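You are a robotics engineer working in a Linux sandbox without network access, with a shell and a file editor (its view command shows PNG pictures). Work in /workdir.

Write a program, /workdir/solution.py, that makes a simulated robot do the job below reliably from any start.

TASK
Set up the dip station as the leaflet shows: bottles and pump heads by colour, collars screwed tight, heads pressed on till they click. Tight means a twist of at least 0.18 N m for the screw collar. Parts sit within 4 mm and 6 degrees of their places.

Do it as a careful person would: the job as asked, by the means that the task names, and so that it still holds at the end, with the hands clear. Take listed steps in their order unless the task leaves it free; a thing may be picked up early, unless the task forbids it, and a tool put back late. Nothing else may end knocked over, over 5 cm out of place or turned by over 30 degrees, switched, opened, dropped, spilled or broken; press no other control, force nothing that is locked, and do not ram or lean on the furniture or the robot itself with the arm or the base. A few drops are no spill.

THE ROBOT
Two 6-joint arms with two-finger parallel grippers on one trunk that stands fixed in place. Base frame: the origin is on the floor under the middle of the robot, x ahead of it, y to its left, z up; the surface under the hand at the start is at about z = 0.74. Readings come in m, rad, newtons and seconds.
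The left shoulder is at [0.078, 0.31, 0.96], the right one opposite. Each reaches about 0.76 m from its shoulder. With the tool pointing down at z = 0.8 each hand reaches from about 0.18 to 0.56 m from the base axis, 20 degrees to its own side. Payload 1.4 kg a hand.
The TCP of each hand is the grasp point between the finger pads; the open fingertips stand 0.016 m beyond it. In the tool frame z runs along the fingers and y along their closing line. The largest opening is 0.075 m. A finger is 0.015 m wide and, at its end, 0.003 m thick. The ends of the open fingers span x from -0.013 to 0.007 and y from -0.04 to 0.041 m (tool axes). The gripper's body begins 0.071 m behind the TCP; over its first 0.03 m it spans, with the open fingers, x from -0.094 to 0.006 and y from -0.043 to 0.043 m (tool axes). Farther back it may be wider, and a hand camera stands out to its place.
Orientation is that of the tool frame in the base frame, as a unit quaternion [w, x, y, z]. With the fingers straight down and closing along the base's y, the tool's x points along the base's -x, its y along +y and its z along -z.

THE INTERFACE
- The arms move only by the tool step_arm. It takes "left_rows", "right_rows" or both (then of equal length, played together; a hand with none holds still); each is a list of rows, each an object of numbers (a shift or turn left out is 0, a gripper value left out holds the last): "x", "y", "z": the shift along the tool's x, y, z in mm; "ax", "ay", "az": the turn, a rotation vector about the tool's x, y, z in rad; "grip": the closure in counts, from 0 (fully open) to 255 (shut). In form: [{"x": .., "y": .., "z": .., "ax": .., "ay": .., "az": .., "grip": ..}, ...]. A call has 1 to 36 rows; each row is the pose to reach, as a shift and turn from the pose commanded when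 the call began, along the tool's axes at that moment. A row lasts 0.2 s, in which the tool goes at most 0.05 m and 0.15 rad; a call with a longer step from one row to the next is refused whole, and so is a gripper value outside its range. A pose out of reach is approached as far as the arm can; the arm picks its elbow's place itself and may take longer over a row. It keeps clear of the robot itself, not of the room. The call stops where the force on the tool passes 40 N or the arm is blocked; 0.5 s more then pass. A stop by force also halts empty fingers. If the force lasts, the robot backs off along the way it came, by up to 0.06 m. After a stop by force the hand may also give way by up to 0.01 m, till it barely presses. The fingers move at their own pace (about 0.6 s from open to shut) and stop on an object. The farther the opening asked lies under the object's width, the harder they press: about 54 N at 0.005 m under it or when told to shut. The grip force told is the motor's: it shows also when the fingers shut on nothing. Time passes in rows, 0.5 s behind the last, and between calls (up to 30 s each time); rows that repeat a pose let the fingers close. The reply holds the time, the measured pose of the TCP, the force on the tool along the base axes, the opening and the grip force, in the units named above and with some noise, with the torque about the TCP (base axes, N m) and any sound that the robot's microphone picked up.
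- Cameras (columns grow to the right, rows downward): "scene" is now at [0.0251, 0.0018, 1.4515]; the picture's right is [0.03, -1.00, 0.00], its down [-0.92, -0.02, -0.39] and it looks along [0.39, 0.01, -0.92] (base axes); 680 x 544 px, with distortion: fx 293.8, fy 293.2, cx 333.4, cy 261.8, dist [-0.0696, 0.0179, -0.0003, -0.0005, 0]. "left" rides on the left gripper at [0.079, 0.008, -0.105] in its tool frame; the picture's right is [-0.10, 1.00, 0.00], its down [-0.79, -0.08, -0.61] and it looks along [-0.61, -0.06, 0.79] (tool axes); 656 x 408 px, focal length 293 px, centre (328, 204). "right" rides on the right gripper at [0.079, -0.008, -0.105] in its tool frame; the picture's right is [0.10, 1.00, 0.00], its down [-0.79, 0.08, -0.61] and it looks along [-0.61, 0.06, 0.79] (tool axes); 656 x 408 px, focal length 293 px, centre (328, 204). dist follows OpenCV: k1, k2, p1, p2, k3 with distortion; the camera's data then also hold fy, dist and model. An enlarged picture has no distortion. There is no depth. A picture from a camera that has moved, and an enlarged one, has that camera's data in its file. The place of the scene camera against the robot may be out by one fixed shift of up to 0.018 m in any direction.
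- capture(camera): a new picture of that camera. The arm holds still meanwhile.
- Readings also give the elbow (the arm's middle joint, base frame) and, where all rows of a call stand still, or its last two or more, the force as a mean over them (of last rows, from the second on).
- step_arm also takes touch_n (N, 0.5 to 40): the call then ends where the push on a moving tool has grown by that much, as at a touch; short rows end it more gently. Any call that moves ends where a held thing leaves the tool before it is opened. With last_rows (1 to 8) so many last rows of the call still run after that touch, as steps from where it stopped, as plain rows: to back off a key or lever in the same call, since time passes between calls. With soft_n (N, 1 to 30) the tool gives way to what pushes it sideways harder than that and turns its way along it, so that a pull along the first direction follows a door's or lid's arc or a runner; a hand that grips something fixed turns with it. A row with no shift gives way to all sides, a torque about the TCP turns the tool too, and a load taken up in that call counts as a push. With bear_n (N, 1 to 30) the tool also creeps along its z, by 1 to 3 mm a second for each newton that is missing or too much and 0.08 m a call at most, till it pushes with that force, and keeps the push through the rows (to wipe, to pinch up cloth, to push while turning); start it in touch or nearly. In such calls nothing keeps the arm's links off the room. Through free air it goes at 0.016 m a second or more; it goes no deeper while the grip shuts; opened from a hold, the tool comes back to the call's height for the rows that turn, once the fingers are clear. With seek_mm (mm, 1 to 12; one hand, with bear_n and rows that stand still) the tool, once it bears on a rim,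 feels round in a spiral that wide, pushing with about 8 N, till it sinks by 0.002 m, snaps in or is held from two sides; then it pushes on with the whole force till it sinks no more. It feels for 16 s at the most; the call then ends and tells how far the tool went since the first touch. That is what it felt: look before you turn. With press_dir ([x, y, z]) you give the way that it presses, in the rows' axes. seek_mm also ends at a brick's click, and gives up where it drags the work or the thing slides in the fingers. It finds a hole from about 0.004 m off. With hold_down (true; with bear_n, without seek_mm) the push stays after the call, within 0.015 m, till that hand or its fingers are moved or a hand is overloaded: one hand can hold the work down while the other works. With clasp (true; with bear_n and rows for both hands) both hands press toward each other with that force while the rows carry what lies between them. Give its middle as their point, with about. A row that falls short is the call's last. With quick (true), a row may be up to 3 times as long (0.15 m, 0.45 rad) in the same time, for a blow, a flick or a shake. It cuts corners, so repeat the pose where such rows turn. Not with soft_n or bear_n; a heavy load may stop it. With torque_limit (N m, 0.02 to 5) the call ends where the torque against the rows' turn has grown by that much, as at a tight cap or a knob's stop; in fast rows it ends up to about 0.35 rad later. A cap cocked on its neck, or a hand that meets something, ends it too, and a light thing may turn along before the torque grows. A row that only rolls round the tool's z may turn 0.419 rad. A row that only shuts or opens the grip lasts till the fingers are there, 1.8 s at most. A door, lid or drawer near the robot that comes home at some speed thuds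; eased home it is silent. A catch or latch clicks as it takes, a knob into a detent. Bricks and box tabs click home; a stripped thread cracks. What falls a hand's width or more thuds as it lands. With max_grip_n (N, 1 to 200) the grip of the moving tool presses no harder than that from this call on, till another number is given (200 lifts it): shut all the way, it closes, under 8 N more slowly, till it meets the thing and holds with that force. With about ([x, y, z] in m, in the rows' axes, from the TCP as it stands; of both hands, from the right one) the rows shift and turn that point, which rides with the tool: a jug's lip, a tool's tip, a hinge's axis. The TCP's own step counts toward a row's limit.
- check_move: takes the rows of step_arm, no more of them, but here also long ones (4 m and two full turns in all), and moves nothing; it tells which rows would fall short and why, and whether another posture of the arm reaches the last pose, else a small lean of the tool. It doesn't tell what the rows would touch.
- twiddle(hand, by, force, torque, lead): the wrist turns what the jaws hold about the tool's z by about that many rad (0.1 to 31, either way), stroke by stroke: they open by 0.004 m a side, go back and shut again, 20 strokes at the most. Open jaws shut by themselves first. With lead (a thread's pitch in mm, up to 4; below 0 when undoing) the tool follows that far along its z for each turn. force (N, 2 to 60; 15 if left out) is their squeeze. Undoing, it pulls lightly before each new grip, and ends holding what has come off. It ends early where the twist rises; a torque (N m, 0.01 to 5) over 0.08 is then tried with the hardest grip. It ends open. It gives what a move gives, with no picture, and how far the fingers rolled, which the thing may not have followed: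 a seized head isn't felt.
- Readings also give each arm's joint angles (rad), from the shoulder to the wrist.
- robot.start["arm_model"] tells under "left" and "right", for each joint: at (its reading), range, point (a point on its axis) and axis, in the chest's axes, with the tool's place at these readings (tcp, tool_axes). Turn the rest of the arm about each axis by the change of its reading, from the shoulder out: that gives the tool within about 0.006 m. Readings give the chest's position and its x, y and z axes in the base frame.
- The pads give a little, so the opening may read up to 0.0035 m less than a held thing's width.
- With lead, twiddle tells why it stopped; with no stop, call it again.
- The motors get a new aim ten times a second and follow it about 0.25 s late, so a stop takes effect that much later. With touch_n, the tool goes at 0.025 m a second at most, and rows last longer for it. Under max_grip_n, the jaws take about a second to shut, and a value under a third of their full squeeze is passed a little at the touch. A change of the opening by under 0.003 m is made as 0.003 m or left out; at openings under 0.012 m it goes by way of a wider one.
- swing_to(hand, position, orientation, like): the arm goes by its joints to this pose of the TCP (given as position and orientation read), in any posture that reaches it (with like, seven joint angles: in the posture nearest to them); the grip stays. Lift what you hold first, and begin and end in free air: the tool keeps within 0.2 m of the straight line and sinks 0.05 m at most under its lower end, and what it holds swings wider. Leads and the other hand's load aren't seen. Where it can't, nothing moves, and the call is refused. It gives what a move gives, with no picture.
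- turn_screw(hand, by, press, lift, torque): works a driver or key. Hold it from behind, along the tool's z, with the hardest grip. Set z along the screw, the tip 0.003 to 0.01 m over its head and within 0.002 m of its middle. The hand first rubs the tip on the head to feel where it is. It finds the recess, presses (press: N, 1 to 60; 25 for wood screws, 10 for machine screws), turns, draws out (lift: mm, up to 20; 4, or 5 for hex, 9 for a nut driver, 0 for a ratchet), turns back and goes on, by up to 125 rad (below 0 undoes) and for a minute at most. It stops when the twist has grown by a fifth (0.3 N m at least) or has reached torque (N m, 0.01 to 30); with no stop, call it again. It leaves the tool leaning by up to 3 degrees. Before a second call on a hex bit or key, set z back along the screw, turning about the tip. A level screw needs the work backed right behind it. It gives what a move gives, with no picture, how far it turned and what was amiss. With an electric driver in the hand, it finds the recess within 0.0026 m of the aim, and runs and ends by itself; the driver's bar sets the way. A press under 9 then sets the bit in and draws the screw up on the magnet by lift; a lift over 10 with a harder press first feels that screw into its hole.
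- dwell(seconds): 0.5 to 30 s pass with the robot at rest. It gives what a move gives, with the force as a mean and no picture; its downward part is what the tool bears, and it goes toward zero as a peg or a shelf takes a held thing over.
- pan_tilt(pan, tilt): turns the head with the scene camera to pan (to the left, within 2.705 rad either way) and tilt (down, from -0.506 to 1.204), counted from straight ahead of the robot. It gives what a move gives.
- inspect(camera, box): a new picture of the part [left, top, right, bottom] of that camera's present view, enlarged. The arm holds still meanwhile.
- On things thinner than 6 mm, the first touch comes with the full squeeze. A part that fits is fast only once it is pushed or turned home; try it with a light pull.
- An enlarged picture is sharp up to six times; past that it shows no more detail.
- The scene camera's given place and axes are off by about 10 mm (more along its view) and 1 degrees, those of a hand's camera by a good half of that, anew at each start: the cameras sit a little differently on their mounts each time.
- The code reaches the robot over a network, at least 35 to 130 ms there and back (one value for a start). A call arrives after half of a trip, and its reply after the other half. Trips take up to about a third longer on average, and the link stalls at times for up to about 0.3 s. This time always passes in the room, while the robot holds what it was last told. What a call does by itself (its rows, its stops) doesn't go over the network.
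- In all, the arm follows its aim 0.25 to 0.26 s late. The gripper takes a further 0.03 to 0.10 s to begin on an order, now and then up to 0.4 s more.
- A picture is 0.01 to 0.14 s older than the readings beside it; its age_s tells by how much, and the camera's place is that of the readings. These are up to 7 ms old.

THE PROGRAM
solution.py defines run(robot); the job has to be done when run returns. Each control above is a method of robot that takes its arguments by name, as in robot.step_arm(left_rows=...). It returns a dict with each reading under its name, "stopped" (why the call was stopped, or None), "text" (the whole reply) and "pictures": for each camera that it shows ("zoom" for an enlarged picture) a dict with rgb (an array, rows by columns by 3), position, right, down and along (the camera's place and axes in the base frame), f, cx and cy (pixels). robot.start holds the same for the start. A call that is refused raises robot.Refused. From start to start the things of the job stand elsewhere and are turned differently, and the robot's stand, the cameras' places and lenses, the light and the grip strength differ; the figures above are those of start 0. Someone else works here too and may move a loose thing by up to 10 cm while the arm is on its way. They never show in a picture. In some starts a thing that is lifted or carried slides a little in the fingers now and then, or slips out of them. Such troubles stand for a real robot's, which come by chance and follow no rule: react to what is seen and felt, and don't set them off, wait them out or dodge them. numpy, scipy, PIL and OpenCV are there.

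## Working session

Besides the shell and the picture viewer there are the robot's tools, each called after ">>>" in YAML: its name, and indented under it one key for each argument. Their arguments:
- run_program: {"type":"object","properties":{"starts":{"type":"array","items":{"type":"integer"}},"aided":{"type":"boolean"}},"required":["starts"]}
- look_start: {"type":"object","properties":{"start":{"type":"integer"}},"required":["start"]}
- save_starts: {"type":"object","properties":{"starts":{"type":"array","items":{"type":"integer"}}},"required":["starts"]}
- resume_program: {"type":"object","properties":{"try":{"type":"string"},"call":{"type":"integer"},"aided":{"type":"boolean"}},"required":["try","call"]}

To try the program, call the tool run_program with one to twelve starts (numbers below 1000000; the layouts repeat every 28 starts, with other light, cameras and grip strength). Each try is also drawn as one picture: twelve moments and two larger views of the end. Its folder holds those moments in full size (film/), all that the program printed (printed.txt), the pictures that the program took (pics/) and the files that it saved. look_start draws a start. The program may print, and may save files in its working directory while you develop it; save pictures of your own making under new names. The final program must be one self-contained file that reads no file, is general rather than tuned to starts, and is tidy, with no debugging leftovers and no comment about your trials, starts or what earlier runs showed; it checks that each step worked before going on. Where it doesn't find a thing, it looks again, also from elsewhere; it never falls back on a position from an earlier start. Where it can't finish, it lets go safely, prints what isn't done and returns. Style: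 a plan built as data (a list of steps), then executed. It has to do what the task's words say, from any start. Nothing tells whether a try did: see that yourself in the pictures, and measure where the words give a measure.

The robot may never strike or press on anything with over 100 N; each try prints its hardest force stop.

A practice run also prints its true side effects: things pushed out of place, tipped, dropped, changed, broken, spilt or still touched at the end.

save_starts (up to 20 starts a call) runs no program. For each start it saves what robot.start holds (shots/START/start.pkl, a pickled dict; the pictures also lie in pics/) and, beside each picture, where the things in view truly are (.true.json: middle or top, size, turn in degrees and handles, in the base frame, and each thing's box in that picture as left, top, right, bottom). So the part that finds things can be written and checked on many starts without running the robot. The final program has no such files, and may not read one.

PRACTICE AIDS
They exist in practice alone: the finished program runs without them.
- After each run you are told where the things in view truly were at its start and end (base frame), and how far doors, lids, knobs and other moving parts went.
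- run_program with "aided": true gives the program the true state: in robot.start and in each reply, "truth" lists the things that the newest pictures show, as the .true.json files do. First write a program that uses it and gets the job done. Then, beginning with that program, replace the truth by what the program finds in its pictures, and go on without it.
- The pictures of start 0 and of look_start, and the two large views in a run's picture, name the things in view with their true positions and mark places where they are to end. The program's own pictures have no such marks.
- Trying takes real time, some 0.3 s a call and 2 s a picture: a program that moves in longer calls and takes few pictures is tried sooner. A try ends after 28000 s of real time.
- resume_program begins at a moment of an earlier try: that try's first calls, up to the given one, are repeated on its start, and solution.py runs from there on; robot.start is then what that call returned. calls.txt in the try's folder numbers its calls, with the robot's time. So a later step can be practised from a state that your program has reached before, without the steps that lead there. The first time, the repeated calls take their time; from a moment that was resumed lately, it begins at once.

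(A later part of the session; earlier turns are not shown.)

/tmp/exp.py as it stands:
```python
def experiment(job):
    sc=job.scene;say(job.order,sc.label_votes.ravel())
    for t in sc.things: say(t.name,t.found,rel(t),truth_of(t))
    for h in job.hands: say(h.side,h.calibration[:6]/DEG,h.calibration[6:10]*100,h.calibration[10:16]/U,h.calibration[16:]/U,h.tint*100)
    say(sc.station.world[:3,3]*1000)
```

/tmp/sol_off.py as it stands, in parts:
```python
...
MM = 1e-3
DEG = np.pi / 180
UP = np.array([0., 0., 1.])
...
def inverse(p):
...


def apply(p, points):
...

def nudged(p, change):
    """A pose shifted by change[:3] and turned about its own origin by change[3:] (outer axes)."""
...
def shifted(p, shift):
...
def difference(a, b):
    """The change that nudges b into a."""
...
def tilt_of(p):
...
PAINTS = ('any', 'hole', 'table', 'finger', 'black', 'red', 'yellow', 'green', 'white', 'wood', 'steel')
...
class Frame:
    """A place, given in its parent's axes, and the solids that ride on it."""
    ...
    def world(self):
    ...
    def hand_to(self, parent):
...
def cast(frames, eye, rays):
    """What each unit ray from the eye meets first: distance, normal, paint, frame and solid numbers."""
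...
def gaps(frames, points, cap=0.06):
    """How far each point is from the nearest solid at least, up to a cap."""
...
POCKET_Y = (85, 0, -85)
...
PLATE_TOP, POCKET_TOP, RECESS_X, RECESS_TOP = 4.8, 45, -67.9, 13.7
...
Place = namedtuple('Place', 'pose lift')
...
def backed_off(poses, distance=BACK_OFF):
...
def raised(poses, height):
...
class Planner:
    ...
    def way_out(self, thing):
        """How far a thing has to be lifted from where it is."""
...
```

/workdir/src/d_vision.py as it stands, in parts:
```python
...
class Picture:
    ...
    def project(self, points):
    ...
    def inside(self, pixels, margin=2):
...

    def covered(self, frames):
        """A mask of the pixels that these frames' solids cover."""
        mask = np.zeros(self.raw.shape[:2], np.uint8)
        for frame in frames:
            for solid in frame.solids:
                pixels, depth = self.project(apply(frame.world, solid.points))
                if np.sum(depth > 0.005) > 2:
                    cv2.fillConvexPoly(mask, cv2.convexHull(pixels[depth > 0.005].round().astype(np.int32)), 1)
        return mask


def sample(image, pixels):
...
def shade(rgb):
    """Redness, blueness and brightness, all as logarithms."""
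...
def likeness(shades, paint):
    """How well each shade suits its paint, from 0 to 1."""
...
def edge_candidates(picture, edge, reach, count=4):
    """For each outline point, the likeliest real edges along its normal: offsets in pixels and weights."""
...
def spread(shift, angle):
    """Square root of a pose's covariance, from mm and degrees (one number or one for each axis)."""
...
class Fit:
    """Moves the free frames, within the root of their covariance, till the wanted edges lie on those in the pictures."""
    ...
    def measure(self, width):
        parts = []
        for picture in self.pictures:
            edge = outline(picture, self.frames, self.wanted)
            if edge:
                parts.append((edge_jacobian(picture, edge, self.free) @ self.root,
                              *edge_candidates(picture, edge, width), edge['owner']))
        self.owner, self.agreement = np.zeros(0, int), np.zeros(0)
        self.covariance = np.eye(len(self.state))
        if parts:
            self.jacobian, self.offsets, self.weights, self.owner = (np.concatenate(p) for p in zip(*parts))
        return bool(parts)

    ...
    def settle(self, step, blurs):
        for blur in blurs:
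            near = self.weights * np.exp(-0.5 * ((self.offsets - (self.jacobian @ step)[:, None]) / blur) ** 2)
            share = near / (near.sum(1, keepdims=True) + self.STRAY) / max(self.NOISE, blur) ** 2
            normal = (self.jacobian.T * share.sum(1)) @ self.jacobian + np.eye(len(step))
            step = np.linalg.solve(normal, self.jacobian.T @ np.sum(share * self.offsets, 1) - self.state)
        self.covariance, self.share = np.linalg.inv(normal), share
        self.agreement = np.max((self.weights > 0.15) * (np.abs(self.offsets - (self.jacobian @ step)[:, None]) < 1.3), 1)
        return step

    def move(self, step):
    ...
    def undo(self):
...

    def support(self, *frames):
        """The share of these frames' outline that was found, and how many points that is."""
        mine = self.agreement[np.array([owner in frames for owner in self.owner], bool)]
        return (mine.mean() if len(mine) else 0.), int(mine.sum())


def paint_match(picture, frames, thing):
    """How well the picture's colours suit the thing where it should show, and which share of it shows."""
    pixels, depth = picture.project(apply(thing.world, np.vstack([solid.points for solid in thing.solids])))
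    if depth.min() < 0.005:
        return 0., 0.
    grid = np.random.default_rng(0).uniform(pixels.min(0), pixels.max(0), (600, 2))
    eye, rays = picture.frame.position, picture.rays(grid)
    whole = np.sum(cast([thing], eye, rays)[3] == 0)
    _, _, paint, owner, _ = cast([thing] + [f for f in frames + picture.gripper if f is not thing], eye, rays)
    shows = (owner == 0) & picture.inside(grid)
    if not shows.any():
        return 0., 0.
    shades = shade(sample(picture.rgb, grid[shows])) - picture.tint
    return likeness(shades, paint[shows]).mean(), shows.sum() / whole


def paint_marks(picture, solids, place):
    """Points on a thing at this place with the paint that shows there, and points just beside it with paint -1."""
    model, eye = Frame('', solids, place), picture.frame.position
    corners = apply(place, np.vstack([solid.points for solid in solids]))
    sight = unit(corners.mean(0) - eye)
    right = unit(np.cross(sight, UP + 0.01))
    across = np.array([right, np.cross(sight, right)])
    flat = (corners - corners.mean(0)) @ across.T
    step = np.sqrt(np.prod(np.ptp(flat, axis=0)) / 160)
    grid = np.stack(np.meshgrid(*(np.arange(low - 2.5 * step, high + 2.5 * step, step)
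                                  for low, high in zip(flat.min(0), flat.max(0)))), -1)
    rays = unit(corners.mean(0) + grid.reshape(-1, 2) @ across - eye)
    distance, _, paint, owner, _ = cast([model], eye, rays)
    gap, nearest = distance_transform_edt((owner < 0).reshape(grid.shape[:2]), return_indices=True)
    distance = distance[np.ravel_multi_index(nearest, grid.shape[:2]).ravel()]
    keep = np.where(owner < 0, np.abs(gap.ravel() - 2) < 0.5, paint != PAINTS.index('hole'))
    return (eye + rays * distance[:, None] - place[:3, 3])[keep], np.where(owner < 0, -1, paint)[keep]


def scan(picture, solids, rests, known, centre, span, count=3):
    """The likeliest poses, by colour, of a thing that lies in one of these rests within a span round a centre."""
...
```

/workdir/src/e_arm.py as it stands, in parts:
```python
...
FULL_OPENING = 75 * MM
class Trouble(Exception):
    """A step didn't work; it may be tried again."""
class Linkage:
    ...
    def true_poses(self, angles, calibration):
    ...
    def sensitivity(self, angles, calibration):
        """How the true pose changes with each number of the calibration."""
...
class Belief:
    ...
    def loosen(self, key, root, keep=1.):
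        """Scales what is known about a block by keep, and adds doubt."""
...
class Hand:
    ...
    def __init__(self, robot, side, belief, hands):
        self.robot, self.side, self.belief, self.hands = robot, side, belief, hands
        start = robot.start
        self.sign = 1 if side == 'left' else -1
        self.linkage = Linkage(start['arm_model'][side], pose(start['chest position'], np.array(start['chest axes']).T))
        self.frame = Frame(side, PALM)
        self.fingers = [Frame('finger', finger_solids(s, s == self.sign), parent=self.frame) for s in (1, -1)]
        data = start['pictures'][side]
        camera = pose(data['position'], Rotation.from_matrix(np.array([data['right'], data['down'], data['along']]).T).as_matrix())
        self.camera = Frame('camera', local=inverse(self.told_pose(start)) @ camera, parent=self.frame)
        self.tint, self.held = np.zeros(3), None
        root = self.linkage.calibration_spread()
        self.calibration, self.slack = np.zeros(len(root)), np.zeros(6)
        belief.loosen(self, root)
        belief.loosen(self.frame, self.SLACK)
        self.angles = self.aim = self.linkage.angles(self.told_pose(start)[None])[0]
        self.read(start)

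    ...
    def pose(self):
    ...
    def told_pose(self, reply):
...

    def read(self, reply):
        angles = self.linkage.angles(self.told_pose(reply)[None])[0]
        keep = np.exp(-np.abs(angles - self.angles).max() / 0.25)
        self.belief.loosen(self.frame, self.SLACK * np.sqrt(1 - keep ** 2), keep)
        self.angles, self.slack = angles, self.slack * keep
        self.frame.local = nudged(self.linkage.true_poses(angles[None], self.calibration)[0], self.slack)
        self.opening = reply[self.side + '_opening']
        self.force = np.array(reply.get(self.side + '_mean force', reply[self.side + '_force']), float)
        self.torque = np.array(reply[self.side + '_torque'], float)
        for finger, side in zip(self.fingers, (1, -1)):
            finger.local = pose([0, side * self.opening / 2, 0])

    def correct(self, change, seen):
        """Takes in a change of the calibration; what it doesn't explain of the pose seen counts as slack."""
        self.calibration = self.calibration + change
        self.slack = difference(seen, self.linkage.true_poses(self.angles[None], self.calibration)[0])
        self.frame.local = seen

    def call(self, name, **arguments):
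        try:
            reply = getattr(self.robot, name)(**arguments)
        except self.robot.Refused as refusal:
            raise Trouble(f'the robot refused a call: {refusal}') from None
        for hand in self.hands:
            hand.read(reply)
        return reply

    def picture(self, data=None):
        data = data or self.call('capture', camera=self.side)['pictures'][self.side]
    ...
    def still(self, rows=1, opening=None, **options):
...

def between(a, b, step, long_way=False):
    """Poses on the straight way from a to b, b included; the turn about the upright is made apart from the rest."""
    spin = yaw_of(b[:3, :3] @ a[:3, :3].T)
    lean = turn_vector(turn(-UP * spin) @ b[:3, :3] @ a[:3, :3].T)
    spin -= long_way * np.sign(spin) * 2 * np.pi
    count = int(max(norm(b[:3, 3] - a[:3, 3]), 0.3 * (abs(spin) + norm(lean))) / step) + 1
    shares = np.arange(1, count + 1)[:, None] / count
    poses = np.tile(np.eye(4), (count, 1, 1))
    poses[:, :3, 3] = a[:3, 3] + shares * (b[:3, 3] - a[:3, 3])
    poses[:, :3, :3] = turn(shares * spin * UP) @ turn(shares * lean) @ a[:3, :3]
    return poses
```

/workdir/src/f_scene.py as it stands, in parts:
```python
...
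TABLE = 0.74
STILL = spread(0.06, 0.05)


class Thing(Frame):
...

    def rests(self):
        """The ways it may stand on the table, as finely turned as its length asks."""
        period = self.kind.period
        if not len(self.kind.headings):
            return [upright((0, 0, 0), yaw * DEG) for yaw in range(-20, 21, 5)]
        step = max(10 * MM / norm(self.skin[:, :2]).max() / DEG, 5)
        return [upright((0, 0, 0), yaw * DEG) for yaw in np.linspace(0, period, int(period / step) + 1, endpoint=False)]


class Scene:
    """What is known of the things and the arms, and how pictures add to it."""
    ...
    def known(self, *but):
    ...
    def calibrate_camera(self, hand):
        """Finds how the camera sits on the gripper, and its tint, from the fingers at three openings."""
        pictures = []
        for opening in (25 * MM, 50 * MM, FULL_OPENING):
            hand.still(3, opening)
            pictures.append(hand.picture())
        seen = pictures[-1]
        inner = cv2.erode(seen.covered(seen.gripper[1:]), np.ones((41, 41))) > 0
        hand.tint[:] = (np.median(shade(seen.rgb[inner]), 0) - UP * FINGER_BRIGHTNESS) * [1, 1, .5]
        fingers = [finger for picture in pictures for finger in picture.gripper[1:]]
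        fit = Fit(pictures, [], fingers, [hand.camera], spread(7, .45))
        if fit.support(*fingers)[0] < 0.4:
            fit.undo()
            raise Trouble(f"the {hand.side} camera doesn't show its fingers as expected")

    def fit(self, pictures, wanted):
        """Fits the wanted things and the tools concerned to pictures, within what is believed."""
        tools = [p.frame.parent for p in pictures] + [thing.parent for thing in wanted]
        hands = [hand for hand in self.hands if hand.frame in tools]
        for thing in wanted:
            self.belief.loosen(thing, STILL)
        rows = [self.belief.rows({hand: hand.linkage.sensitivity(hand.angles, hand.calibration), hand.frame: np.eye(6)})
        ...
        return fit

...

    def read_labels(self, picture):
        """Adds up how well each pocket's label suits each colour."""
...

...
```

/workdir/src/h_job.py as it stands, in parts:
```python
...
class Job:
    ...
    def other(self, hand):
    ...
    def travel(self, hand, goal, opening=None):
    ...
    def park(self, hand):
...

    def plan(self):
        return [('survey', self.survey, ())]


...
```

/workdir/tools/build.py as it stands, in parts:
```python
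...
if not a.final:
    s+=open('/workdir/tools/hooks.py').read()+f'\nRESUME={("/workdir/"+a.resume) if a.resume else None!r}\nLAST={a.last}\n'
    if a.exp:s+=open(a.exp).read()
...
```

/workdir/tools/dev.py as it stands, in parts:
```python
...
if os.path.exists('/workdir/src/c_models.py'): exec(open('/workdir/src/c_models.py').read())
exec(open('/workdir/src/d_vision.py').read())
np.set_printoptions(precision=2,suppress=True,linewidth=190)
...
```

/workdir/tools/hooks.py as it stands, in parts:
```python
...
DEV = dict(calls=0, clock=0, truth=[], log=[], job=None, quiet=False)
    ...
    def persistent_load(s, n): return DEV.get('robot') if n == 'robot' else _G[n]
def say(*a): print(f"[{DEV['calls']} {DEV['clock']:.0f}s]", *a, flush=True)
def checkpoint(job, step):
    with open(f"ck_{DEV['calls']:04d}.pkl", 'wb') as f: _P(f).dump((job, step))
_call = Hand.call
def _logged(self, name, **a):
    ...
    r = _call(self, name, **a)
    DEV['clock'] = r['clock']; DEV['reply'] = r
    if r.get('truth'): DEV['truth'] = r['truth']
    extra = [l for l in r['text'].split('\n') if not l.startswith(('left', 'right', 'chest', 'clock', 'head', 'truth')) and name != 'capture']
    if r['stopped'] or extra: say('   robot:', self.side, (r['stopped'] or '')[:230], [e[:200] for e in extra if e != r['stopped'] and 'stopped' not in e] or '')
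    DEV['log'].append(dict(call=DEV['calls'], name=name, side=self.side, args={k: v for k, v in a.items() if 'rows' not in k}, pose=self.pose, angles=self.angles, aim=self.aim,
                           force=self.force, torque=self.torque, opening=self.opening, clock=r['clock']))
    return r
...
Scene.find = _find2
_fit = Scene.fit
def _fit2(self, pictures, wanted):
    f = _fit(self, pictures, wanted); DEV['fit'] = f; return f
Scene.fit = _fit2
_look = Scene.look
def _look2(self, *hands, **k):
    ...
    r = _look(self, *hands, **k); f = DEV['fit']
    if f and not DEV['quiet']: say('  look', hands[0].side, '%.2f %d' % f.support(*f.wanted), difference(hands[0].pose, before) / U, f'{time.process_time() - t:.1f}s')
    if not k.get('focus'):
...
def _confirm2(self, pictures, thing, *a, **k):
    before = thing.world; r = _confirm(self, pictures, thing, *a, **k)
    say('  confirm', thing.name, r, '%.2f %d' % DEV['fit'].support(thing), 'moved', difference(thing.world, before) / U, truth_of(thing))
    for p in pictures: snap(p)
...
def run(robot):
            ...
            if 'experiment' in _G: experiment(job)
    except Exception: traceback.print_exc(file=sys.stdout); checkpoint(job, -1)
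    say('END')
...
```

>>> run_program:
  starts: [0,8,3]
  aided: true

```text
start 0: the program ran to its end; ended at 2 s after 2 calls; force stops 0; side effects: none; picture: runs/007_start0/film.png
truly, at the start (base frame, m): drip pan middle [0.38, 0.172, 0.752], turned -61.0 degrees; red dip bottle middle [0.68, 0.226, 0.801], turned -93.0 degrees; pump middle [0.628, -0.24, 0.826], turned -90.0 degrees; yellow dip bottle middle [0.525, 0.213, 0.801], turned -97.0 degrees; pump middle [0.628, -0.3, 0.826], turned -90.0 degrees; green dip bottle middle [0.627, 0.407, 0.801], turned -46.0 degrees; pump middle [0.628, -0.36, 0.826], turned -90.0 degrees; screw collar middle [0.56, -0.216, 0.749], turned -94.0 degrees; red pump head middle [0.343, -0.15, 0.752], turned 172.0 degrees; screw collar middle [0.484, -0.251, 0.749], turned -95.0 degrees; yellow pump head middle [0.335, -0.29, 0.752], turned -168.0 degrees; screw collar middle [0.56, -0.371, 0.749], turned -85.0 degrees; green pump head middle [0.42, -0.017, 0.752], turned -151.0 degrees
truly, at the end (base frame, m): drip pan middle [0.38, 0.172, 0.752], turned -61.0 degrees; red dip bottle middle [0.68, 0.226, 0.801], turned -93.0 degrees; pump middle [0.628, -0.24, 0.826], turned -90.0 degrees; yellow dip bottle middle [0.525, 0.213, 0.801], turned -97.0 degrees; pump middle [0.628, -0.3, 0.826], turned -90.0 degrees; green dip bottle middle [0.627, 0.407, 0.801], turned -46.0 degrees; pump middle [0.628, -0.36, 0.826], turned -90.0 degrees; screw collar middle [0.56, -0.216, 0.749], turned -94.0 degrees; red pump head middle [0.343, -0.15, 0.752], turned 172.0 degrees; screw collar middle [0.484, -0.251, 0.749], turned -95.0 degrees; yellow pump head middle [0.335, -0.29, 0.752],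 turned -168.0 degrees; screw collar middle [0.56, -0.371, 0.749], turned -85.0 degrees; green pump head middle [0.42, -0.017, 0.752], turned -151.0 degrees
[0 0s] STEP 0 survey
Traceback (most recent call last):
  File "solution.py", line 1296, in run
    action(*arguments)
    ~~~~~~^^^^^^^^^^^^
  File "solution.py", line 1176, in survey
    scene.calibrate_camera(hand)
    ~~~~~~~~~~~~~~~~~~~~~~^^^^^^
  File "solution.py", line 892, in calibrate_camera
    pictures.append(hand.picture())
                    ~~~~~~~~~~~~^^
  File "solution.py", line 777, in picture
    data = data or self.call('capture', camera=self.side)['pictures'][self.side]
                   ~~~~~~~~~^^^^^^^^^^^^^^^^^^^^^^^^^^^^^
  File "solution.py", line 1224, in _logged
    r = _call(self, name, **a)
  File "solution.py", line 773, in call
    hand.read(reply)
    ~~~~~~~~~^^^^^^^
  File "solution.py", line 750, in read
    angles = self.linkage.angles(self.told_pose(reply)[None])[0]
                                 ~~~~~~~~~~~~~~^^^^^^^
  File "solution.py", line 746, in told_pose
    w, x, y, z = reply[self.side + '_orientation']
                 ~~~~~^^^^^^^^^^^^^^^^^^^^^^^^^^^^
KeyError: 'left_orientation'
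[2 2s] END

start 8: the program ran to its end; ended at 2 s after 2 calls; force stops 0; side effects: none; picture: runs/007_start8/film.png
truly, at the start (base frame, m): drip pan middle [0.412, 0.22, 0.752], turned -83.0 degrees; red dip bottle middle [0.686, 0.201, 0.801], turned -87.0 degrees; pump middle [0.628, -0.24, 0.826], turned -90.0 degrees; yellow dip bottle middle [0.535, 0.243, 0.801], turned -69.0 degrees; pump middle [0.628, -0.3, 0.826], turned -90.0 degrees; green dip bottle middle [0.584, 0.395, 0.801], turned -70.0 degrees; pump middle [0.628, -0.36, 0.826], turned -90.0 degrees; screw collar middle [0.516, -0.211, 0.749], turned -64.0 degrees; red pump head middle [0.367, -0.214, 0.752], turned -147.0 degrees; screw collar middle [0.538, -0.275, 0.749], turned -88.0 degrees; yellow pump head middle [0.467, -0.4, 0.752], turned 169.0 degrees; screw collar middle [0.555, -0.394, 0.749], turned -90.0 degrees; green pump head middle [0.445, -0.068, 0.752], turned -151.0 degrees
truly, at the end (base frame, m): drip pan middle [0.412, 0.22, 0.752], turned -83.0 degrees; red dip bottle middle [0.686, 0.201, 0.801], turned -87.0 degrees; pump middle [0.628, -0.24, 0.826], turned -90.0 degrees; yellow dip bottle middle [0.535, 0.243, 0.801], turned -69.0 degrees; pump middle [0.628, -0.3, 0.826], turned -90.0 degrees; green dip bottle middle [0.584, 0.395, 0.801], turned -70.0 degrees; pump middle [0.628, -0.36, 0.826], turned -90.0 degrees; screw collar middle [0.516, -0.211, 0.749], turned -64.0 degrees; red pump head middle [0.367, -0.214, 0.752], turned -147.0 degrees; screw collar middle [0.538, -0.275, 0.749], turned -88.0 degrees; yellow pump head middle [0.467, -0.4, 0.752], turned 169.0 degrees; screw collar middle [0.555, -0.394, 0.749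], turned -90.0 degrees; green pump head middle [0.445, -0.068, 0.752], turned -151.0 degrees
[0 0s] STEP 0 survey
Traceback (most recent call last):
  File "solution.py", line 1296, in run
    action(*arguments)
    ~~~~~~^^^^^^^^^^^^
  File "solution.py", line 1176, in survey
    scene.calibrate_camera(hand)
    ~~~~~~~~~~~~~~~~~~~~~~^^^^^^
  File "solution.py", line 892, in calibrate_camera
    pictures.append(hand.picture())
                    ~~~~~~~~~~~~^^
  File "solution.py", line 777, in picture
    data = data or self.call('capture', camera=self.side)['pictures'][self.side]
                   ~~~~~~~~~^^^^^^^^^^^^^^^^^^^^^^^^^^^^^
  File "solution.py", line 1224, in _logged
    r = _call(self, name, **a)
  File "solution.py", line 773, in call
    hand.read(reply)
    ~~~~~~~~~^^^^^^^
  File "solution.py", line 750, in read
    angles = self.linkage.angles(self.told_pose(reply)[None])[0]
                                 ~~~~~~~~~~~~~~^^^^^^^
  File "solution.py", line 746, in told_pose
    w, x, y, z = reply[self.side + '_orientation']
                 ~~~~~^^^^^^^^^^^^^^^^^^^^^^^^^^^^
KeyError: 'left_orientation'
[2 2s] END

start 3: the program ran to its end; ended at 2 s after 2 calls; force stops 0; side effects: none; picture: runs/007_start3/film.png
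truly, at the start (base frame, m): drip pan middle [0.405, 0.263, 0.752], turned -78.0 degrees; red dip bottle middle [0.645, 0.315, 0.801], turned -88.0 degrees; pump middle [0.628, -0.24, 0.826], turned -90.0 degrees; yellow dip bottle middle [0.535, 0.241, 0.801], turned -68.0 degrees; pump middle [0.628, -0.3, 0.826], turned -90.0 degrees; green dip bottle middle [0.499, 0.411, 0.801], turned -95.0 degrees; pump middle [0.628, -0.36, 0.826], turned -90.0 degrees; screw collar middle [0.525, -0.2, 0.749], turned -119.0 degrees; red pump head middle [0.329, -0.181, 0.752], turned 167.0 degrees; screw collar middle [0.495, -0.274, 0.749], turned -79.0 degrees; yellow pump head middle [0.441, -0.348, 0.752], turned -146.0 degrees; screw collar middle [0.539, -0.37, 0.749], turned -53.0 degrees; green pump head middle [0.342, -0.038, 0.752], turned -168.0 degrees
truly, at the end (base frame, m): drip pan middle [0.405, 0.263, 0.752], turned -78.0 degrees; red dip bottle middle [0.645, 0.315, 0.801], turned -88.0 degrees; pump middle [0.628, -0.24, 0.826], turned -90.0 degrees; yellow dip bottle middle [0.535, 0.241, 0.801], turned -68.0 degrees; pump middle [0.628, -0.3, 0.826], turned -90.0 degrees; green dip bottle middle [0.499, 0.411, 0.801], turned -95.0 degrees; pump middle [0.628, -0.36, 0.826], turned -90.0 degrees; screw collar middle [0.525, -0.2, 0.749], turned -119.0 degrees; red pump head middle [0.329, -0.181, 0.752], turned 167.0 degrees; screw collar middle [0.495, -0.274, 0.749], turned -79.0 degrees; yellow pump head middle [0.441, -0.348, 0.752], turned -146.0 degrees; screw collar middle [0.539, -0.37, 0.749], turned -53.0 degrees; green pump head middle [0.342, -0.038, 0.752], turned -168.0 degrees
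[0 0s] STEP 0 survey
Traceback (most recent call last):
  File "solution.py", line 1296, in run
    action(*arguments)
    ~~~~~~^^^^^^^^^^^^
  File "solution.py", line 1176, in survey
    scene.calibrate_camera(hand)
    ~~~~~~~~~~~~~~~~~~~~~~^^^^^^
  File "solution.py", line 892, in calibrate_camera
    pictures.append(hand.picture())
                    ~~~~~~~~~~~~^^
  File "solution.py", line 777, in picture
    data = data or self.call('capture', camera=self.side)['pictures'][self.side]
                   ~~~~~~~~~^^^^^^^^^^^^^^^^^^^^^^^^^^^^^
  File "solution.py", line 1224, in _logged
    r = _call(self, name, **a)
  File "solution.py", line 773, in call
    hand.read(reply)
    ~~~~~~~~~^^^^^^^
  File "solution.py", line 750, in read
    angles = self.linkage.angles(self.told_pose(reply)[None])[0]
                                 ~~~~~~~~~~~~~~^^^^^^^
  File "solution.py", line 746, in told_pose
    w, x, y, z = reply[self.side + '_orientation']
                 ~~~~~^^^^^^^^^^^^^^^^^^^^^^^^^^^^
KeyError: 'left_orientation'
[2 2s] END
```

```bash
cd /workdir && python - <<'EOF'
p='src/e_arm.py';s=open(p).read()
s=s.replace('''        data = start['pictures'][side]
        camera = pose(data['position'], Rotation.from_matrix(np.array([data['right'], data['down'], data['along']]).T).as_matrix())
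        self.camera = Frame('camera', local=inverse(self.told_pose(start)) @ camera, parent=self.frame)
''','''        self.told_mount = inverse(self.told_pose(start)) @ camera_pose(start['pictures'][side])
        self.camera = Frame('camera', local=self.told_mount, parent=self.frame)
''')
s=s.replace('''    def read(self, reply):
        angles = self.linkage.angles(self.told_pose(reply)[None])[0]
''','''    def locate(self, told):
        angles = self.linkage.angles(told[None])[0]
''')
s=s.replace('''        self.opening = reply[self.side + '_opening']
''','''
    def read(self, reply):
        self.locate(self.told_pose(reply))
        self.opening = reply[self.side + '_opening']
''')
s=s.replace('''        for hand in self.hands:
            hand.read(reply)
        return reply
''','''        for hand in self.hands:
            if hand.side + '_orientation' in reply:
                hand.read(reply)
        return reply
''')
s=s.replace('''['pictures'][self.side]
        fingers''','''['pictures'][self.side]
        self.locate(camera_pose(data) @ inverse(self.told_mount))
        fingers''')
s=s.replace('''def between(a, b''','''def camera_pose(data):
    return pose(data['position'], Rotation.from_matrix(np.array([data['right'], data['down'], data['along']]).T).as_matrix())


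def between(a, b''')
open(p,'w').write(s)
p='tools/hooks.py';s=open(p).read()
s=s.replace('''def say(*a): print(f"[{DEV['calls']} {DEV['clock']:.0f}s]", *a, flush=True)''','''def say(*a):
    if 'robot' in DEV:
        with open('log.txt', 'a') as f: print(f"[{DEV['calls']} {DEV['clock']:.0f}s]", *a, file=f)
    else: print(*a)''')
s=s.replace("DEV['clock'] = r['clock'];","DEV['clock'] = r.get('clock', DEV['clock']);").replace("clock=r['clock']))","clock=DEV['clock']))")
s=s.replace("except Exception: traceback.print_exc(file=sys.stdout); checkpoint(job, -1)","except Exception as e: say(traceback.format_exc()); print('EXC', repr(e)); checkpoint(job, -1)")
s=s.replace("if r['stopped'] or extra:","if r.get('stopped') or extra:")
open(p,'w').write(s)
EOF
python tools/build.py --exp /tmp/exp.py; cat runs/007_start0/pics/002_left.json
```

```text
1321 lines
{"position": [0.1924, 0.4486, 1.1235], "right": [0.0885, 0.9961, 0.0027], "down": [0.7924, -0.072, 0.6058], "along": [0.6036, -0.0514, -0.7956], "f": 293.0, "cx": 328.0, "cy": 204.0, "age_s": 0.047}
```

>>> run_program:
  starts: [0]
  aided: true

```text
start 0: the program ran to its end; ended at 47 s after 30 calls; force stops 0; side effects: none; picture: runs/008_start0/film.png
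truly, at the start (base frame, m): drip pan middle [0.38, 0.172, 0.752], turned -61.0 degrees; red dip bottle middle [0.68, 0.226, 0.801], turned -93.0 degrees; pump middle [0.628, -0.24, 0.826], turned -90.0 degrees; yellow dip bottle middle [0.525, 0.213, 0.801], turned -97.0 degrees; pump middle [0.628, -0.3, 0.826], turned -90.0 degrees; green dip bottle middle [0.627, 0.407, 0.801], turned -46.0 degrees; pump middle [0.628, -0.36, 0.826], turned -90.0 degrees; screw collar middle [0.56, -0.216, 0.749], turned -94.0 degrees; red pump head middle [0.343, -0.15, 0.752], turned 172.0 degrees; screw collar middle [0.484, -0.251, 0.749], turned -95.0 degrees; yellow pump head middle [0.335, -0.29, 0.752], turned -168.0 degrees; screw collar middle [0.56, -0.371, 0.749], turned -85.0 degrees; green pump head middle [0.42, -0.017, 0.752], turned -151.0 degrees
truly, at the end (base frame, m): drip pan middle [0.38, 0.172, 0.752], turned -61.0 degrees; red dip bottle middle [0.68, 0.226, 0.801], turned -93.0 degrees; pump middle [0.628, -0.24, 0.826], turned -90.0 degrees; yellow dip bottle middle [0.525, 0.213, 0.801], turned -97.0 degrees; pump middle [0.628, -0.3, 0.826], turned -90.0 degrees; green dip bottle middle [0.627, 0.407, 0.801], turned -46.0 degrees; pump middle [0.628, -0.36, 0.826], turned -90.0 degrees; screw collar middle [0.56, -0.216, 0.749], turned -94.0 degrees; red pump head middle [0.343, -0.15, 0.752], turned 172.0 degrees; screw collar middle [0.484, -0.251, 0.749], turned -95.0 degrees; yellow pump head middle [0.335, -0.29, 0.752], turned -168.0 degrees; screw collar middle [0.56, -0.371, 0.749], turned -85.0 degrees; green pump head middle [0.42, -0.017, 0.752], turned -151.0 degrees
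```

```bash
cd /workdir; cat runs/008_start0/log.txt | cut -c1-200
```

```text
[0 0s] STEP 0 survey
[15 15s]   found station [0. 0. 0. 0. 0. 0.]  0.8s
[15 15s]   found rack [  19.9 -299.    -0.3    0.     0.2    0.2]  0.5s
[15 15s]   found yellow bottle [-82.8 212.2   0.2   0.1   0.1  82.6] err [ 0.3 -0.8  0.2] yaw -0.4 tilt 0 0.6s
[15 15s]   found green bottle [ 17.7 406.   -0.5   0.1   0.2  44.5] err [-1.1 -1.  -0.5] yaw 0.5 tilt 0 0.6s
[15 15s]   found pan [ 165.7  365.1   -0.9   -0.3   -0.1 -177.9] err [393.8 193.1  -1.2] yaw -26.9 tilt 0 0.5s
[15 15s]   found collar [ -47.5 -215.1    0.2   -0.     0.2    0.5] err [0.5 0.9 0.2] yaw 4.5 tilt 0 0.2s
[15 15s]   found collar [-123.  -251.5    0.4   -0.     0.2    0.4] err [ 1.  -0.5  0.5] yaw 5.4 tilt 0 0.2s
[15 15s]   found collar [ -47.1 -370.1    0.2   -0.     0.2    0.4] err [1.  0.9 0.2] yaw -4.6 tilt 0 0.2s
[15 15s]   found red head [-265.5 -167.7    0.7   -0.1    0.1  -97.4] err [ 1.6 -1.5  0.7] yaw 0.6 tilt 0 0.5s
[15 15s]   found yellow head [-267.4 -308.     0.6   -0.1    0.1  -77.7] err [ 2.2 -2.   0.6] yaw 0.3 tilt 0 0.4s
[15 15s]   found green head [-178.7  -32.1    0.3   -0.     0.1  -60.6] err [ 1.3 -0.9  0.3] yaw 0.4 tilt 0 0.5s
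[17 23s]   look left 0.78 1142 [-3.1 -2.2  0.8 -0.2 -0.3  0.2] 0.3s
[17 23s]   found red bottle [ 71.7 226.3  -0.7   0.1   0.3  85.8] err [-0.1  0.3 -0.7] yaw -1.2 tilt 0 0.6s
[19 27s]   look left 0.75 838 [-0.9 -2.5  0.4 -0.7 -0.5 -0.2] 0.2s
[21 30s]   look left 0.74 587 [ 1.4 -0.  -0.1 -0.3 -0.2  0.2] 0.2s
[24 37s]   look right 0.75 1021 [  6.8 -18.5  -6.4  -3.5   3.7   1.7] 0.5s
[26 40s]   look right 0.73 1137 [-1.1  0.3 -2.4 -0.2  0.  -0.4] 0.3s
[28 44s]   look right 0.70 986 [ 1.6  0.9  0.3  0.1 -0.4 -0. ] 0.2s
[30 47s]   look right 0.78 1123 [ 1.4 -1.2 -1.   0.2  0.1 -0.3] 0.2s
[30 47s] ['red', 'yellow', 'green'] [315.5   0.6   0.    5.6 350.    0.    0.    0.  323.8]
[30 47s] station True [0. 0. 0. 0. 0. 0.] 
[30 47s] rack True [  19.7 -299.8   -0.4   -0.     0.3   -0.1] 
[30 47s] red bottle True [ 72.1 225.7  -1.1   0.1   0.4  85.3] err [ 0.4 -0.1 -1.1] yaw -1.7 tilt 0
[30 47s] yellow bottle True [-83.1 213.1   0.1   0.3   0.4  84. ] err [0.4 0.1 0.1] yaw 1.0 tilt 0
[30 47s] green bottle True [ 19.9 407.8  -1.    0.1   0.4  44.6] err [ 1.3  0.8 -1. ] yaw 0.6 tilt 0
[30 47s] pan True [ 169.8  358.8   -1.7   -0.8   -0.1 -177.8] err [397.9 186.8  -2. ] yaw -26.8 tilt 0
[30 47s] collar True [ -47.9 -215.4    0.1   -0.1    0.3    0.1] err [0.1 0.6 0.2] yaw 4.1 tilt 0
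[30 47s] collar True [-124.1 -251.     0.6   -0.1    0.3    0.1] err [-0.   0.1  0.7] yaw 5.1 tilt 0
[30 47s] collar True [ -48.  -370.4    0.2   -0.1    0.3    0.1] err [0.1 0.6 0.3] yaw -4.9 tilt 0
[30 47s] red head True [-267.  -166.2    1.1   -0.1    0.1  -98.1] err [0.4 0.  1.1] yaw -0.1 tilt 0
[30 47s] yellow head True [-269.2 -305.7    1.4   -0.2    0.2  -78.1] err [0.5 0.4 1.4] yaw -0.1 tilt 0
[30 47s] green head True [-179.6  -31.6    0.3   -0.1    0.1  -61.5] err [ 0.6 -0.3  0.3] yaw -0.5 tilt 0
[30 47s] pump True [  20.3 -240.4    9.7   -0.3    0.2    0.2] err [ 0.9 -0.2 -0.4] yaw 0.2 tilt 0
[30 47s] pump True [  19.3 -300.     9.9   -0.     0.5    0.2] err [ 0.3 -0.  -0.2] yaw 0.2 tilt 0
[30 47s] pump True [  19.6 -359.6   10.     0.1    0.4    0.2] err [ 0.6  0.1 -0.1] yaw 0.2 tilt 0
[30 47s] left [ 0.5  0.1 -0.2  0.7  1.3  0.4] [1.2 1.2 2.  0.7] [ 6.9 -4.4 -1.8  0.3 -0.7 -0.1] [ 0.5  0.   0.   0.1 -0.  -0. ] [ 1.  -3.4  1.9]
[30 47s] right [-0.1 -0.3  0.3  4.6 -0.1 -2.1] [0.3 1.5 1.9 0.6] [23.2 -2.7 -2.7  0.1 -0.1 -0.3] [ 0.1 -0.2 -0.2  0.  -0.  -0. ] [-0.3 -1.7  1.3]
[30 47s] [611.2  -5.7 740.4]
[30 47s] END
```

```bash
cd /workdir && python - <<'EOF'
p='src/d_vision.py';s=open(p).read()
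i=s.index('def paint_match(');j=s.index('def paint_marks(')
s=s[:i]+'''def paint_match(picture, frames, thing):
    """How well the colours suit a thing where it should show, how well the table beside it, and how much of it shows."""
    pixels, depth = picture.project(apply(thing.world, thing.skin))
    low, high = pixels[depth > 0.005].min(0, initial=1e4), pixels[depth > 0.005].max(0, initial=-1e4)
    grid = np.random.default_rng(0).random((900, 2)) * (high - low + 16) + low - 8
    eye, rays = picture.frame.position, picture.rays(grid)
    whole = np.sum(cast([thing], eye, rays)[3] == 0)
    _, _, paint, owner, _ = cast([thing] + [f for f in frames + picture.gripper if f is not thing], eye, rays)
    shades = shade(sample(picture.rgb, grid)) - picture.tint
    suits, table = likeness(shades, paint), likeness(shades, PAINTS.index('table'))
    shows, beside = (owner == 0) & picture.inside(grid), (paint == PAINTS.index('table')) & picture.inside(grid)
    if not shows.any():
        return 0., 0., 0.
    return min(suits[shows].mean(), 2 * (1 - table[shows].mean())), table[beside].sum() / (beside.sum() + 5), shows.sum() / whole


'''+s[j:]
open(p,'w').write(s)
p='src/f_scene.py';s=open(p).read()
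s=s.replace("STILL = spread(0.06, 0.05)\n","SHAPE_ERROR = spread(0.12, 0.08)\n\nSighting = namedtuple('Sighting', 'change certainty share count match ground shown')\n")
i=s.index('    def fit(self');j=s.index('    def read_labels')
s=s[:i]+'''    def sight(self, pictures, wanted):
        """What the pictures tell, by the wanted things' edges, of all that is believed. Changes nothing."""
        cameras = [picture.frame.parent for picture in pictures]
        hands = [hand for hand in self.hands if hand.frame in cameras or hand.held in wanted]
        rows = np.vstack([self.belief.rows(hand.dependence()) for hand in hands] + [
            self.belief.rows({thing: np.kron(np.eye(2), thing.parent.world[:3, :3] if thing.parent else np.eye(3))})
            for thing in wanted])
        shared = rows @ self.belief.covariance
        root = np.linalg.cholesky(shared @ rows.T + np.kron(np.eye(len(rows) // 6), SHAPE_ERROR ** 2))
        frames = [self.table] + self.known() + [part for hand in self.hands if hand.frame not in cameras
                                                for part in (hand.frame, *hand.fingers)]
        fit = Fit(pictures, frames, wanted, [hand.frame for hand in hands] + wanted, root)
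        colours = max(paint_match(picture, frames, wanted[0]) for picture in pictures)
        fit.undo()
        gain = np.linalg.solve(root, shared).T
        return Sighting(gain @ fit.state, gain @ (np.eye(len(root)) - fit.covariance) @ gain.T, *fit.support(), *colours)

    def accept(self, sighting):
        self.belief.covariance -= sighting.certainty
        for thing in self.known():
            thing.local = nudged(thing.local, sighting.change[self.belief.blocks[thing]])
        for hand in self.hands:
            hand.correct(sighting.change)

    def look(self, *hands, focus=None):
        """Takes pictures and sharpens by them what is believed, except of the focus. Returns them."""
        pictures = [hand.picture() for hand in hands]
        landmarks = [thing for thing in self.known(focus) if any(p.shows(apply(thing.world, thing.skin)) for p in pictures)]
        if landmarks:
            sighting = self.sight(pictures, landmarks)
            if sighting.share > 0.45 and sighting.count > 50:
                self.accept(sighting)
        return pictures

    def confirm(self, pictures, thing):
        """True if a thing shows about where it is believed to be; its place is then sharpened."""
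        sighting = self.sight(pictures, [thing])
        good = sighting.share > 0.45 and sighting.count >= 12 and sighting.match > 0.6
        if good:
            self.accept(sighting)
        return good

    def find(self, picture, thing, centre=(0.48, 0), span=(0.25, 0.54)):
        """Searches a picture for a thing on the table."""
        thing.found, trials = False, []
        for place in scan(picture, thing.solids, thing.rests(), self.known(), np.r_[centre, TABLE], span):
            self.place(thing, place, thing.on_table(9, 8))
            sighting = self.sight([picture], [thing])
            there = nudged(place, sighting.change[self.belief.blocks[thing]])
            if sighting.share > 0.55 and sighting.count >= 15 and sighting.match > 0.7 and sighting.ground > 0.5 and \\
                    sighting.shown > 0.55 and gaps(self.known(thing), apply(there, thing.skin)).min() > -3 * MM:
                trials.append((sighting.share * sighting.match * np.sqrt(sighting.shown), place, sighting))
        thing.found = bool(trials)
        if trials:
            _, thing.local, sighting = max(trials, key=lambda trial: trial[0])
            self.accept(sighting)
        return thing.found

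'''+s[j:]
s=s.replace('''    def rests(self):''','''    def doubt(self, shift, rise, tilt, spin):
        """A spread in mm and degrees; a round thing's spin can't be seen, and is left alone."""
        return spread((shift, shift, rise), (tilt, tilt, spin if self.kind.period > 30 else 0))

    def on_table(self, shift, spin):
        return self.doubt(shift, 0.1, 0.03, spin)

    def rests(self):''')
s=s.replace('''        if fit.support(*fingers)[0] < 0.4:''','''        if fit.support()[0] < 0.4:''')
open(p,'w').write(s)
p='src/d_vision.py';s=open(p).read()
i=s.index('    def support(self');j=s.index('def paint_match')
s=s[:i]+'''    def support(self):
        """The share of the outline that was found, and how many points that is."""
        return self.agreement.sum() / max(len(self.agreement), 1), int(self.agreement.sum())


'''+s[j:]
s=s.replace('''                              *edge_candidates(picture, edge, width), edge['owner']))
        self.owner, self.agreement = np.zeros(0, int), np.zeros(0)
        self.covariance = np.eye(len(self.state))
        if parts:
            self.jacobian, self.offsets, self.weights, self.owner = (np.concatenate(p) for p in zip(*parts))''','''                              *edge_candidates(picture, edge, width)))
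        self.agreement, self.covariance = np.zeros(0), np.eye(len(self.state))
        if parts:
            self.jacobian, self.offsets, self.weights = (np.concatenate(part) for part in zip(*parts))''')
s=s.replace("self.covariance, self.share = np.linalg.inv(normal), share","self.covariance = np.linalg.inv(normal)")
s=s.replace('''    def covered(self''','''    def shows(self, points):
        pixels, depth = self.project(points)
        return np.any(self.inside(pixels, -30) & (depth > 0))

    def covered(self''')
open(p,'w').write(s)
p='src/e_arm.py';s=open(p).read()
i=s.index('    def correct(self');j=s.index('    def call(self')
s=s[:i]+'''    def dependence(self):
        return {self: self.linkage.sensitivity(self.angles, self.calibration), self.frame: np.eye(6)}

    def correct(self, change):
        """Takes in a change of what is believed; what the calibration doesn't explain of it counts as slack."""
        self.frame.local = nudged(self.pose, self.belief.rows(self.dependence()) @ change)
        self.calibration = self.calibration + change[self.belief.blocks[self]]
        self.slack = difference(self.pose, self.linkage.true_poses(self.angles[None], self.calibration)[0])

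'''+s[j:]
open(p,'w').write(s)
p='tools/hooks.py';s=open(p).read()
s=s.replace("_fit = Scene.fit","_fit = Scene.sight").replace("Scene.fit = _fit2","Scene.sight = _fit2")
s=s.replace("'%.2f %d' % f.support(*f.wanted)","'%.2f %d' % f[2:4]").replace("'%.2f %d' % DEV['fit'].support(thing)","'%.2f %d m%.2f g%.2f s%.2f' % DEV['fit'][2:]")
open(p,'w').write(s)
p='src/h_job.py';s=open(p).read()
i=s.index('    def plan(self):')
s=s[:i]+'''    def take(self, hand, thing, grasp):
        scene = self.scene
        self.park(self.other(hand))
        self.travel(hand, backed_off(thing.world @ grasp), FULL_OPENING)
        scene.belief.loosen(thing, thing.on_table(2.5, 2.5))
        if not scene.confirm(scene.look(hand, focus=thing), thing):
            raise Trouble(f"the {thing.name} isn't where it was")
        hand.move(backed_off(thing.world @ grasp, 24 * MM), 0.01, opening=thing.kind.width + 14 * MM)
        hand.settle(backed_off(thing.world @ grasp, 24 * MM), 1.5 * MM, 2)
        if hand.move(thing.world @ grasp, 0.005, touch_n=8)['stopped']:
            raise Trouble(f'the fingers met something at the {thing.name}')
        hand.settle(thing.world @ grasp, 1.2 * MM, 3)
        if not scene.confirm(scene.look(hand, focus=thing), thing):
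            raise Trouble(f"the {thing.name} isn't between the fingers")
        hand.still(2, 0.)
        say('  gripped', hand.opening / MM, difference(hand.pose, thing.world @ grasp) / U, hand.force)
        if abs(hand.opening - thing.kind.width) > 5 * MM:
            raise Trouble(f'the fingers missed the {thing.name}')
        lift = self.planner.way_out(thing)
        thing.hand_to(hand.frame)
        hand.held = thing
        thing.local = shifted(thing.local, [0, -apply(thing.local, UP * thing.kind.height)[1], 0])
        scene.belief.loosen(thing, spread(1, 1.5), keep=0)
        scene.belief.loosen(hand.frame, hand.SLACK)
        hand.move(raised(hand.pose, lift), 0.008)
        scene.confirm(scene.look(hand, focus=thing), thing)

    def hover(self, hand, place, height):
        thing = hand.held
        self.travel(hand, raised(place.pose, place.lift + 8 * MM) @ inverse(thing.local))
        self.scene.belief.loosen(thing, spread(1, 1))
        self.scene.confirm(self.scene.look(hand, focus=thing), thing)

    def let_go(self, hand):
        thing = hand.held
        hand.still(2, thing.kind.width + 7 * MM)
        hand.held = None
        self.scene.place(thing, thing.world, thing.doubt(1.5, 1.5, 1.5, 1.5))
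        hand.move(backed_off(hand.pose), 0.01)
        hand.still(1, FULL_OPENING)
        self.scene.confirm(self.scene.look(hand, focus=thing), thing)

    def plan(self):
        return [('survey', self.survey, ()), ('x', None, ())]


def run(robot):
    job = Job(robot)
    for name, action, arguments in job.plan():
        action(*arguments)
'''
open(p,'w').write(s)
EOF
cat > /tmp/exp.py <<'EOF'
def off(thing,goal): return difference(thing.world,goal)/U
def insert(job,thing,local,depth):
    sc=job.scene
    hop,last=job.planner.hop(thing,Place(sc.station.world@local,depth+4*MM),[])
    hand=hop.hand;local=inverse(sc.station.world)@hop.place.pose
    say('HOP',thing.name,hand.side,tilt_of(hop.grasp@np.diag([1,-1,-1,1]))/DEG)
    job.take(hand,thing,hop.grasp)
    job.hover(hand,hop.place,0)
    goal=lambda h:raised(sc.station.world@local,h)@inverse(thing.local)
    hand.move(goal(depth+3*MM),.004)
    say('settle',hand.settle(goal(depth+3*MM))/U)
    sc.confirm(sc.look(hand,focus=thing),thing)
    say('settle',hand.settle(goal(depth+3*MM))/U)
    hand.move(goal(depth-5*MM),.001,touch_n=4);say('down',off(thing,sc.station.world@local),hand.force)
    checkpoint(job,1)
    if off(thing,sc.station.world@local)[2]>depth/MM-2.5:
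        hand.still(3,bear_n=8,seek_mm=4);say('seek',off(thing,sc.station.world@local),hand.force)
    hand.move(goal(-2*MM),.003,touch_n=6);say('down',off(thing,sc.station.world@local),hand.force)
    job.let_go(hand);say('end',off(thing,sc.station.world@local));checkpoint(job,1)
def experiment(job):
    sc=job.scene
    insert(job,sc.pan,pose(np.array([RECESS_X,0,PLATE_TOP])*MM),9*MM)
    for c in('yellow','red','green'):
        insert(job,sc.bottles[c],pose(np.array([0,POCKET_Y[job.order.index(c)],PLATE_TOP])*MM),40*MM)
EOF
python tools/build.py --exp /tmp/exp.py --last 1
```

```text
1375 lines
```

>>> run_program:
  starts: [0]
  aided: true

```text
start 0: the program ran to its end; ended at 100 s after 61 calls; force stops 0; side effects: none; picture: runs/009_start0/film.png
truly, at the start (base frame, m): drip pan middle [0.38, 0.172, 0.752], turned -61.0 degrees; red dip bottle middle [0.68, 0.226, 0.801], turned -93.0 degrees; pump middle [0.628, -0.24, 0.826], turned -90.0 degrees; yellow dip bottle middle [0.525, 0.213, 0.801], turned -97.0 degrees; pump middle [0.628, -0.3, 0.826], turned -90.0 degrees; green dip bottle middle [0.627, 0.407, 0.801], turned -46.0 degrees; pump middle [0.628, -0.36, 0.826], turned -90.0 degrees; screw collar middle [0.56, -0.216, 0.749], turned -94.0 degrees; red pump head middle [0.343, -0.15, 0.752], turned 172.0 degrees; screw collar middle [0.484, -0.251, 0.749], turned -95.0 degrees; yellow pump head middle [0.335, -0.29, 0.752], turned -168.0 degrees; screw collar middle [0.56, -0.371, 0.749], turned -85.0 degrees; green pump head middle [0.42, -0.017, 0.752], turned -151.0 degrees
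truly, at the end (base frame, m): drip pan middle [0.54, 0.073, 0.765], turned -90.0 degrees; red dip bottle middle [0.68, 0.226, 0.801], turned -93.0 degrees; pump middle [0.628, -0.24, 0.826], turned -90.0 degrees; yellow dip bottle middle [0.576, 0.214, 0.801], turned -53.0 degrees; pump middle [0.628, -0.3, 0.826], turned -90.0 degrees; green dip bottle middle [0.627, 0.407, 0.801], turned -46.0 degrees; pump middle [0.628, -0.36, 0.826], turned -90.0 degrees; screw collar middle [0.56, -0.216, 0.749], turned -94.0 degrees; red pump head middle [0.343, -0.15, 0.752], turned 172.0 degrees; screw collar middle [0.56, -0.371, 0.749], turned -85.0 degrees; green pump head middle [0.42, -0.017, 0.752], turned -151.0 degrees; leaflet middle [0.848, 0.251, 0.873], turned -87.0 degrees
EXC Trouble("the yellow bottle isn't where it was")
```

```bash
cd /workdir; grep -v "found\|  look" runs/009_start0/log.txt | cut -c1-260
```

```text
[0 0s] STEP 0 survey
[30 47s] STEP 1 x
[30 47s] HOP pan right 29.99999999999999
[32 52s]   confirm pan True 0.59 83 m0.73 g0.92 s0.60 moved [-0.8 -0.2  0.2  0.   0.  -0.5] err [ 34.3 -62.5  -0.3] yaw -0.6 tilt 0
[39 59s]   confirm pan True 0.61 119 m0.64 g0.95 s0.37 moved [ 0.1 -0.1 -0.  -0.  -0.  -0.2] err [ 34.3 -62.3  -0.3] yaw -0.8 tilt 0
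[40 61s]   gripped 49.3 [ 0.   0.3  0.9  0.6 -0.3  0. ] [ 0.6  0.3 -0.3]
[42 62s]   confirm pan False 0.61 115 m0.54 g0.93 s0.34 moved [0. 0. 0. 0. 0. 0.] err [ 35.4 -63.8  -1.2] yaw -0.6 tilt 0
[44 66s]   confirm pan True 0.49 92 m0.92 g0.94 s0.35 moved [ 0.5  0.1  0.2  2.5  0.5 -1. ] err [  2.3 -73.9  -1. ] yaw -1.7 tilt 0
[50 72s] settle [ 1.5  1.3  2.2  0.  -0.5  0.3]
[51 72s]   confirm pan True 0.50 99 m0.88 g0.94 s0.35 moved [-0.3 -0.2 -0.3 -0.  -0.1  0.4] err [  1.8 -73.6  -0.9] yaw -0.9 tilt 0
[52 73s] settle [ 0.5 -0.4 -0.3 -0.  -0.  -0.1]
[53 74s]    robot: right stopped in row 5 (right hand): the force on the tool changed by as much as was asked; the commanded pose now lies on the row's line, as far along as the tool got 
[53 74s] down [-1.1  1.7  6.6  0.5  0.2 -0.3] [3.8 0.5 2.1]
[54 92s]    robot: right  ['the right tool went since the first touch: [0.0002, -0.0019, -0.001]']
[54 92s] seek [ 1.  -3.3  1.4  2.8  0.4 -0.4] [-1.2 -0.7  7.5]
[55 94s]    robot: right stopped in row 5 (right hand): the force on the tool changed by as much as was asked; the commanded pose now lies on the row's line, as far along as the tool got 
[55 94s] down [-0.7  0.   2.6  2.6  0.5 -0.3] [0.7 0.4 3.4]
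[59 98s]   confirm pan True 0.65 99 m0.90 g0.94 s0.49 moved [ 0.6 -0.1  1.4 -0.4  0.4 -0.4] err [ -0.6 -74.3  -5.7] yaw -0.9 tilt 3
[59 98s] end [-1.  -0.9  2.7  2.2  1.3 -0.9]
[59 98s] HOP yellow bottle right 59.99999999999998
[61 100s]   confirm yellow bottle False 0.01 3 m0.17 g0.47 s0.95 moved [0. 0. 0. 0. 0. 0.] err [-50.8  -0.9  -0.1] yaw -43.8 tilt 0
[61 100s] Traceback (most recent call last):
  File "solution.py", line 1344, in run
    if 'experiment' in _G: experiment(job)
                           ~~~~~~~~~~^^^^^
  File "solution.py", line 1374, in experiment
    insert(job,sc.bottles[c],pose(np.array([0,POCKET_Y[job.order.index(c)],PLATE_TOP])*MM),40*MM)
    ~~~~~~^^^^^^^^^^^^^^^^^^^^^^^^^^^^^^^^^^^^^^^^^^^^^^^^^^^^^^^^^^^^^^^^^^^^^^^^^^^^^^^^^^^^^^^
  File "solution.py", line 1357, in insert
    job.take(hand,thing,hop.grasp)
    ~~~~~~~~^^^^^^^^^^^^^^^^^^^^^^
  File "solution.py", line 1203, in take
    raise Trouble(f"the {thing.name} isn't where it was")
<run_path>.Trouble: the yellow bottle isn't where it was

[61 100s] END
```

```bash
cd /workdir; grep "found pan" runs/009_start0/log.txt; ls runs/009_start0/ov*; python tools/mont.py view/a.png 2 0.55 runs/009_start0/ov_0017_l.jpg runs/009_start0/ov_0032_r.jpg runs/009_start0/ov_0039_r.jpg runs/009_start0/ov_0051_r.jpg
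```

```text
[15 15s]   found pan [-190.6  109.2    0.    -0.     0.    29. ] err [ 37.4 -62.8  -0.2] yaw -0.0 tilt 0 0.6s
runs/009_start0/ov_0015_l.jpg
runs/009_start0/ov_0017_l.jpg
runs/009_start0/ov_0019_l.jpg
runs/009_start0/ov_0021_l.jpg
runs/009_start0/ov_0024_r.jpg
runs/009_start0/ov_0026_r.jpg
runs/009_start0/ov_0028_r.jpg
runs/009_start0/ov_0030_r.jpg
runs/009_start0/ov_0032_r.jpg
runs/009_start0/ov_0039_r.jpg
runs/009_start0/ov_0042_r.jpg
runs/009_start0/ov_0044_r.jpg
runs/009_start0/ov_0051_r.jpg
runs/009_start0/ov_0059_r.jpg
runs/009_start0/ov_0061_r.jpg
```

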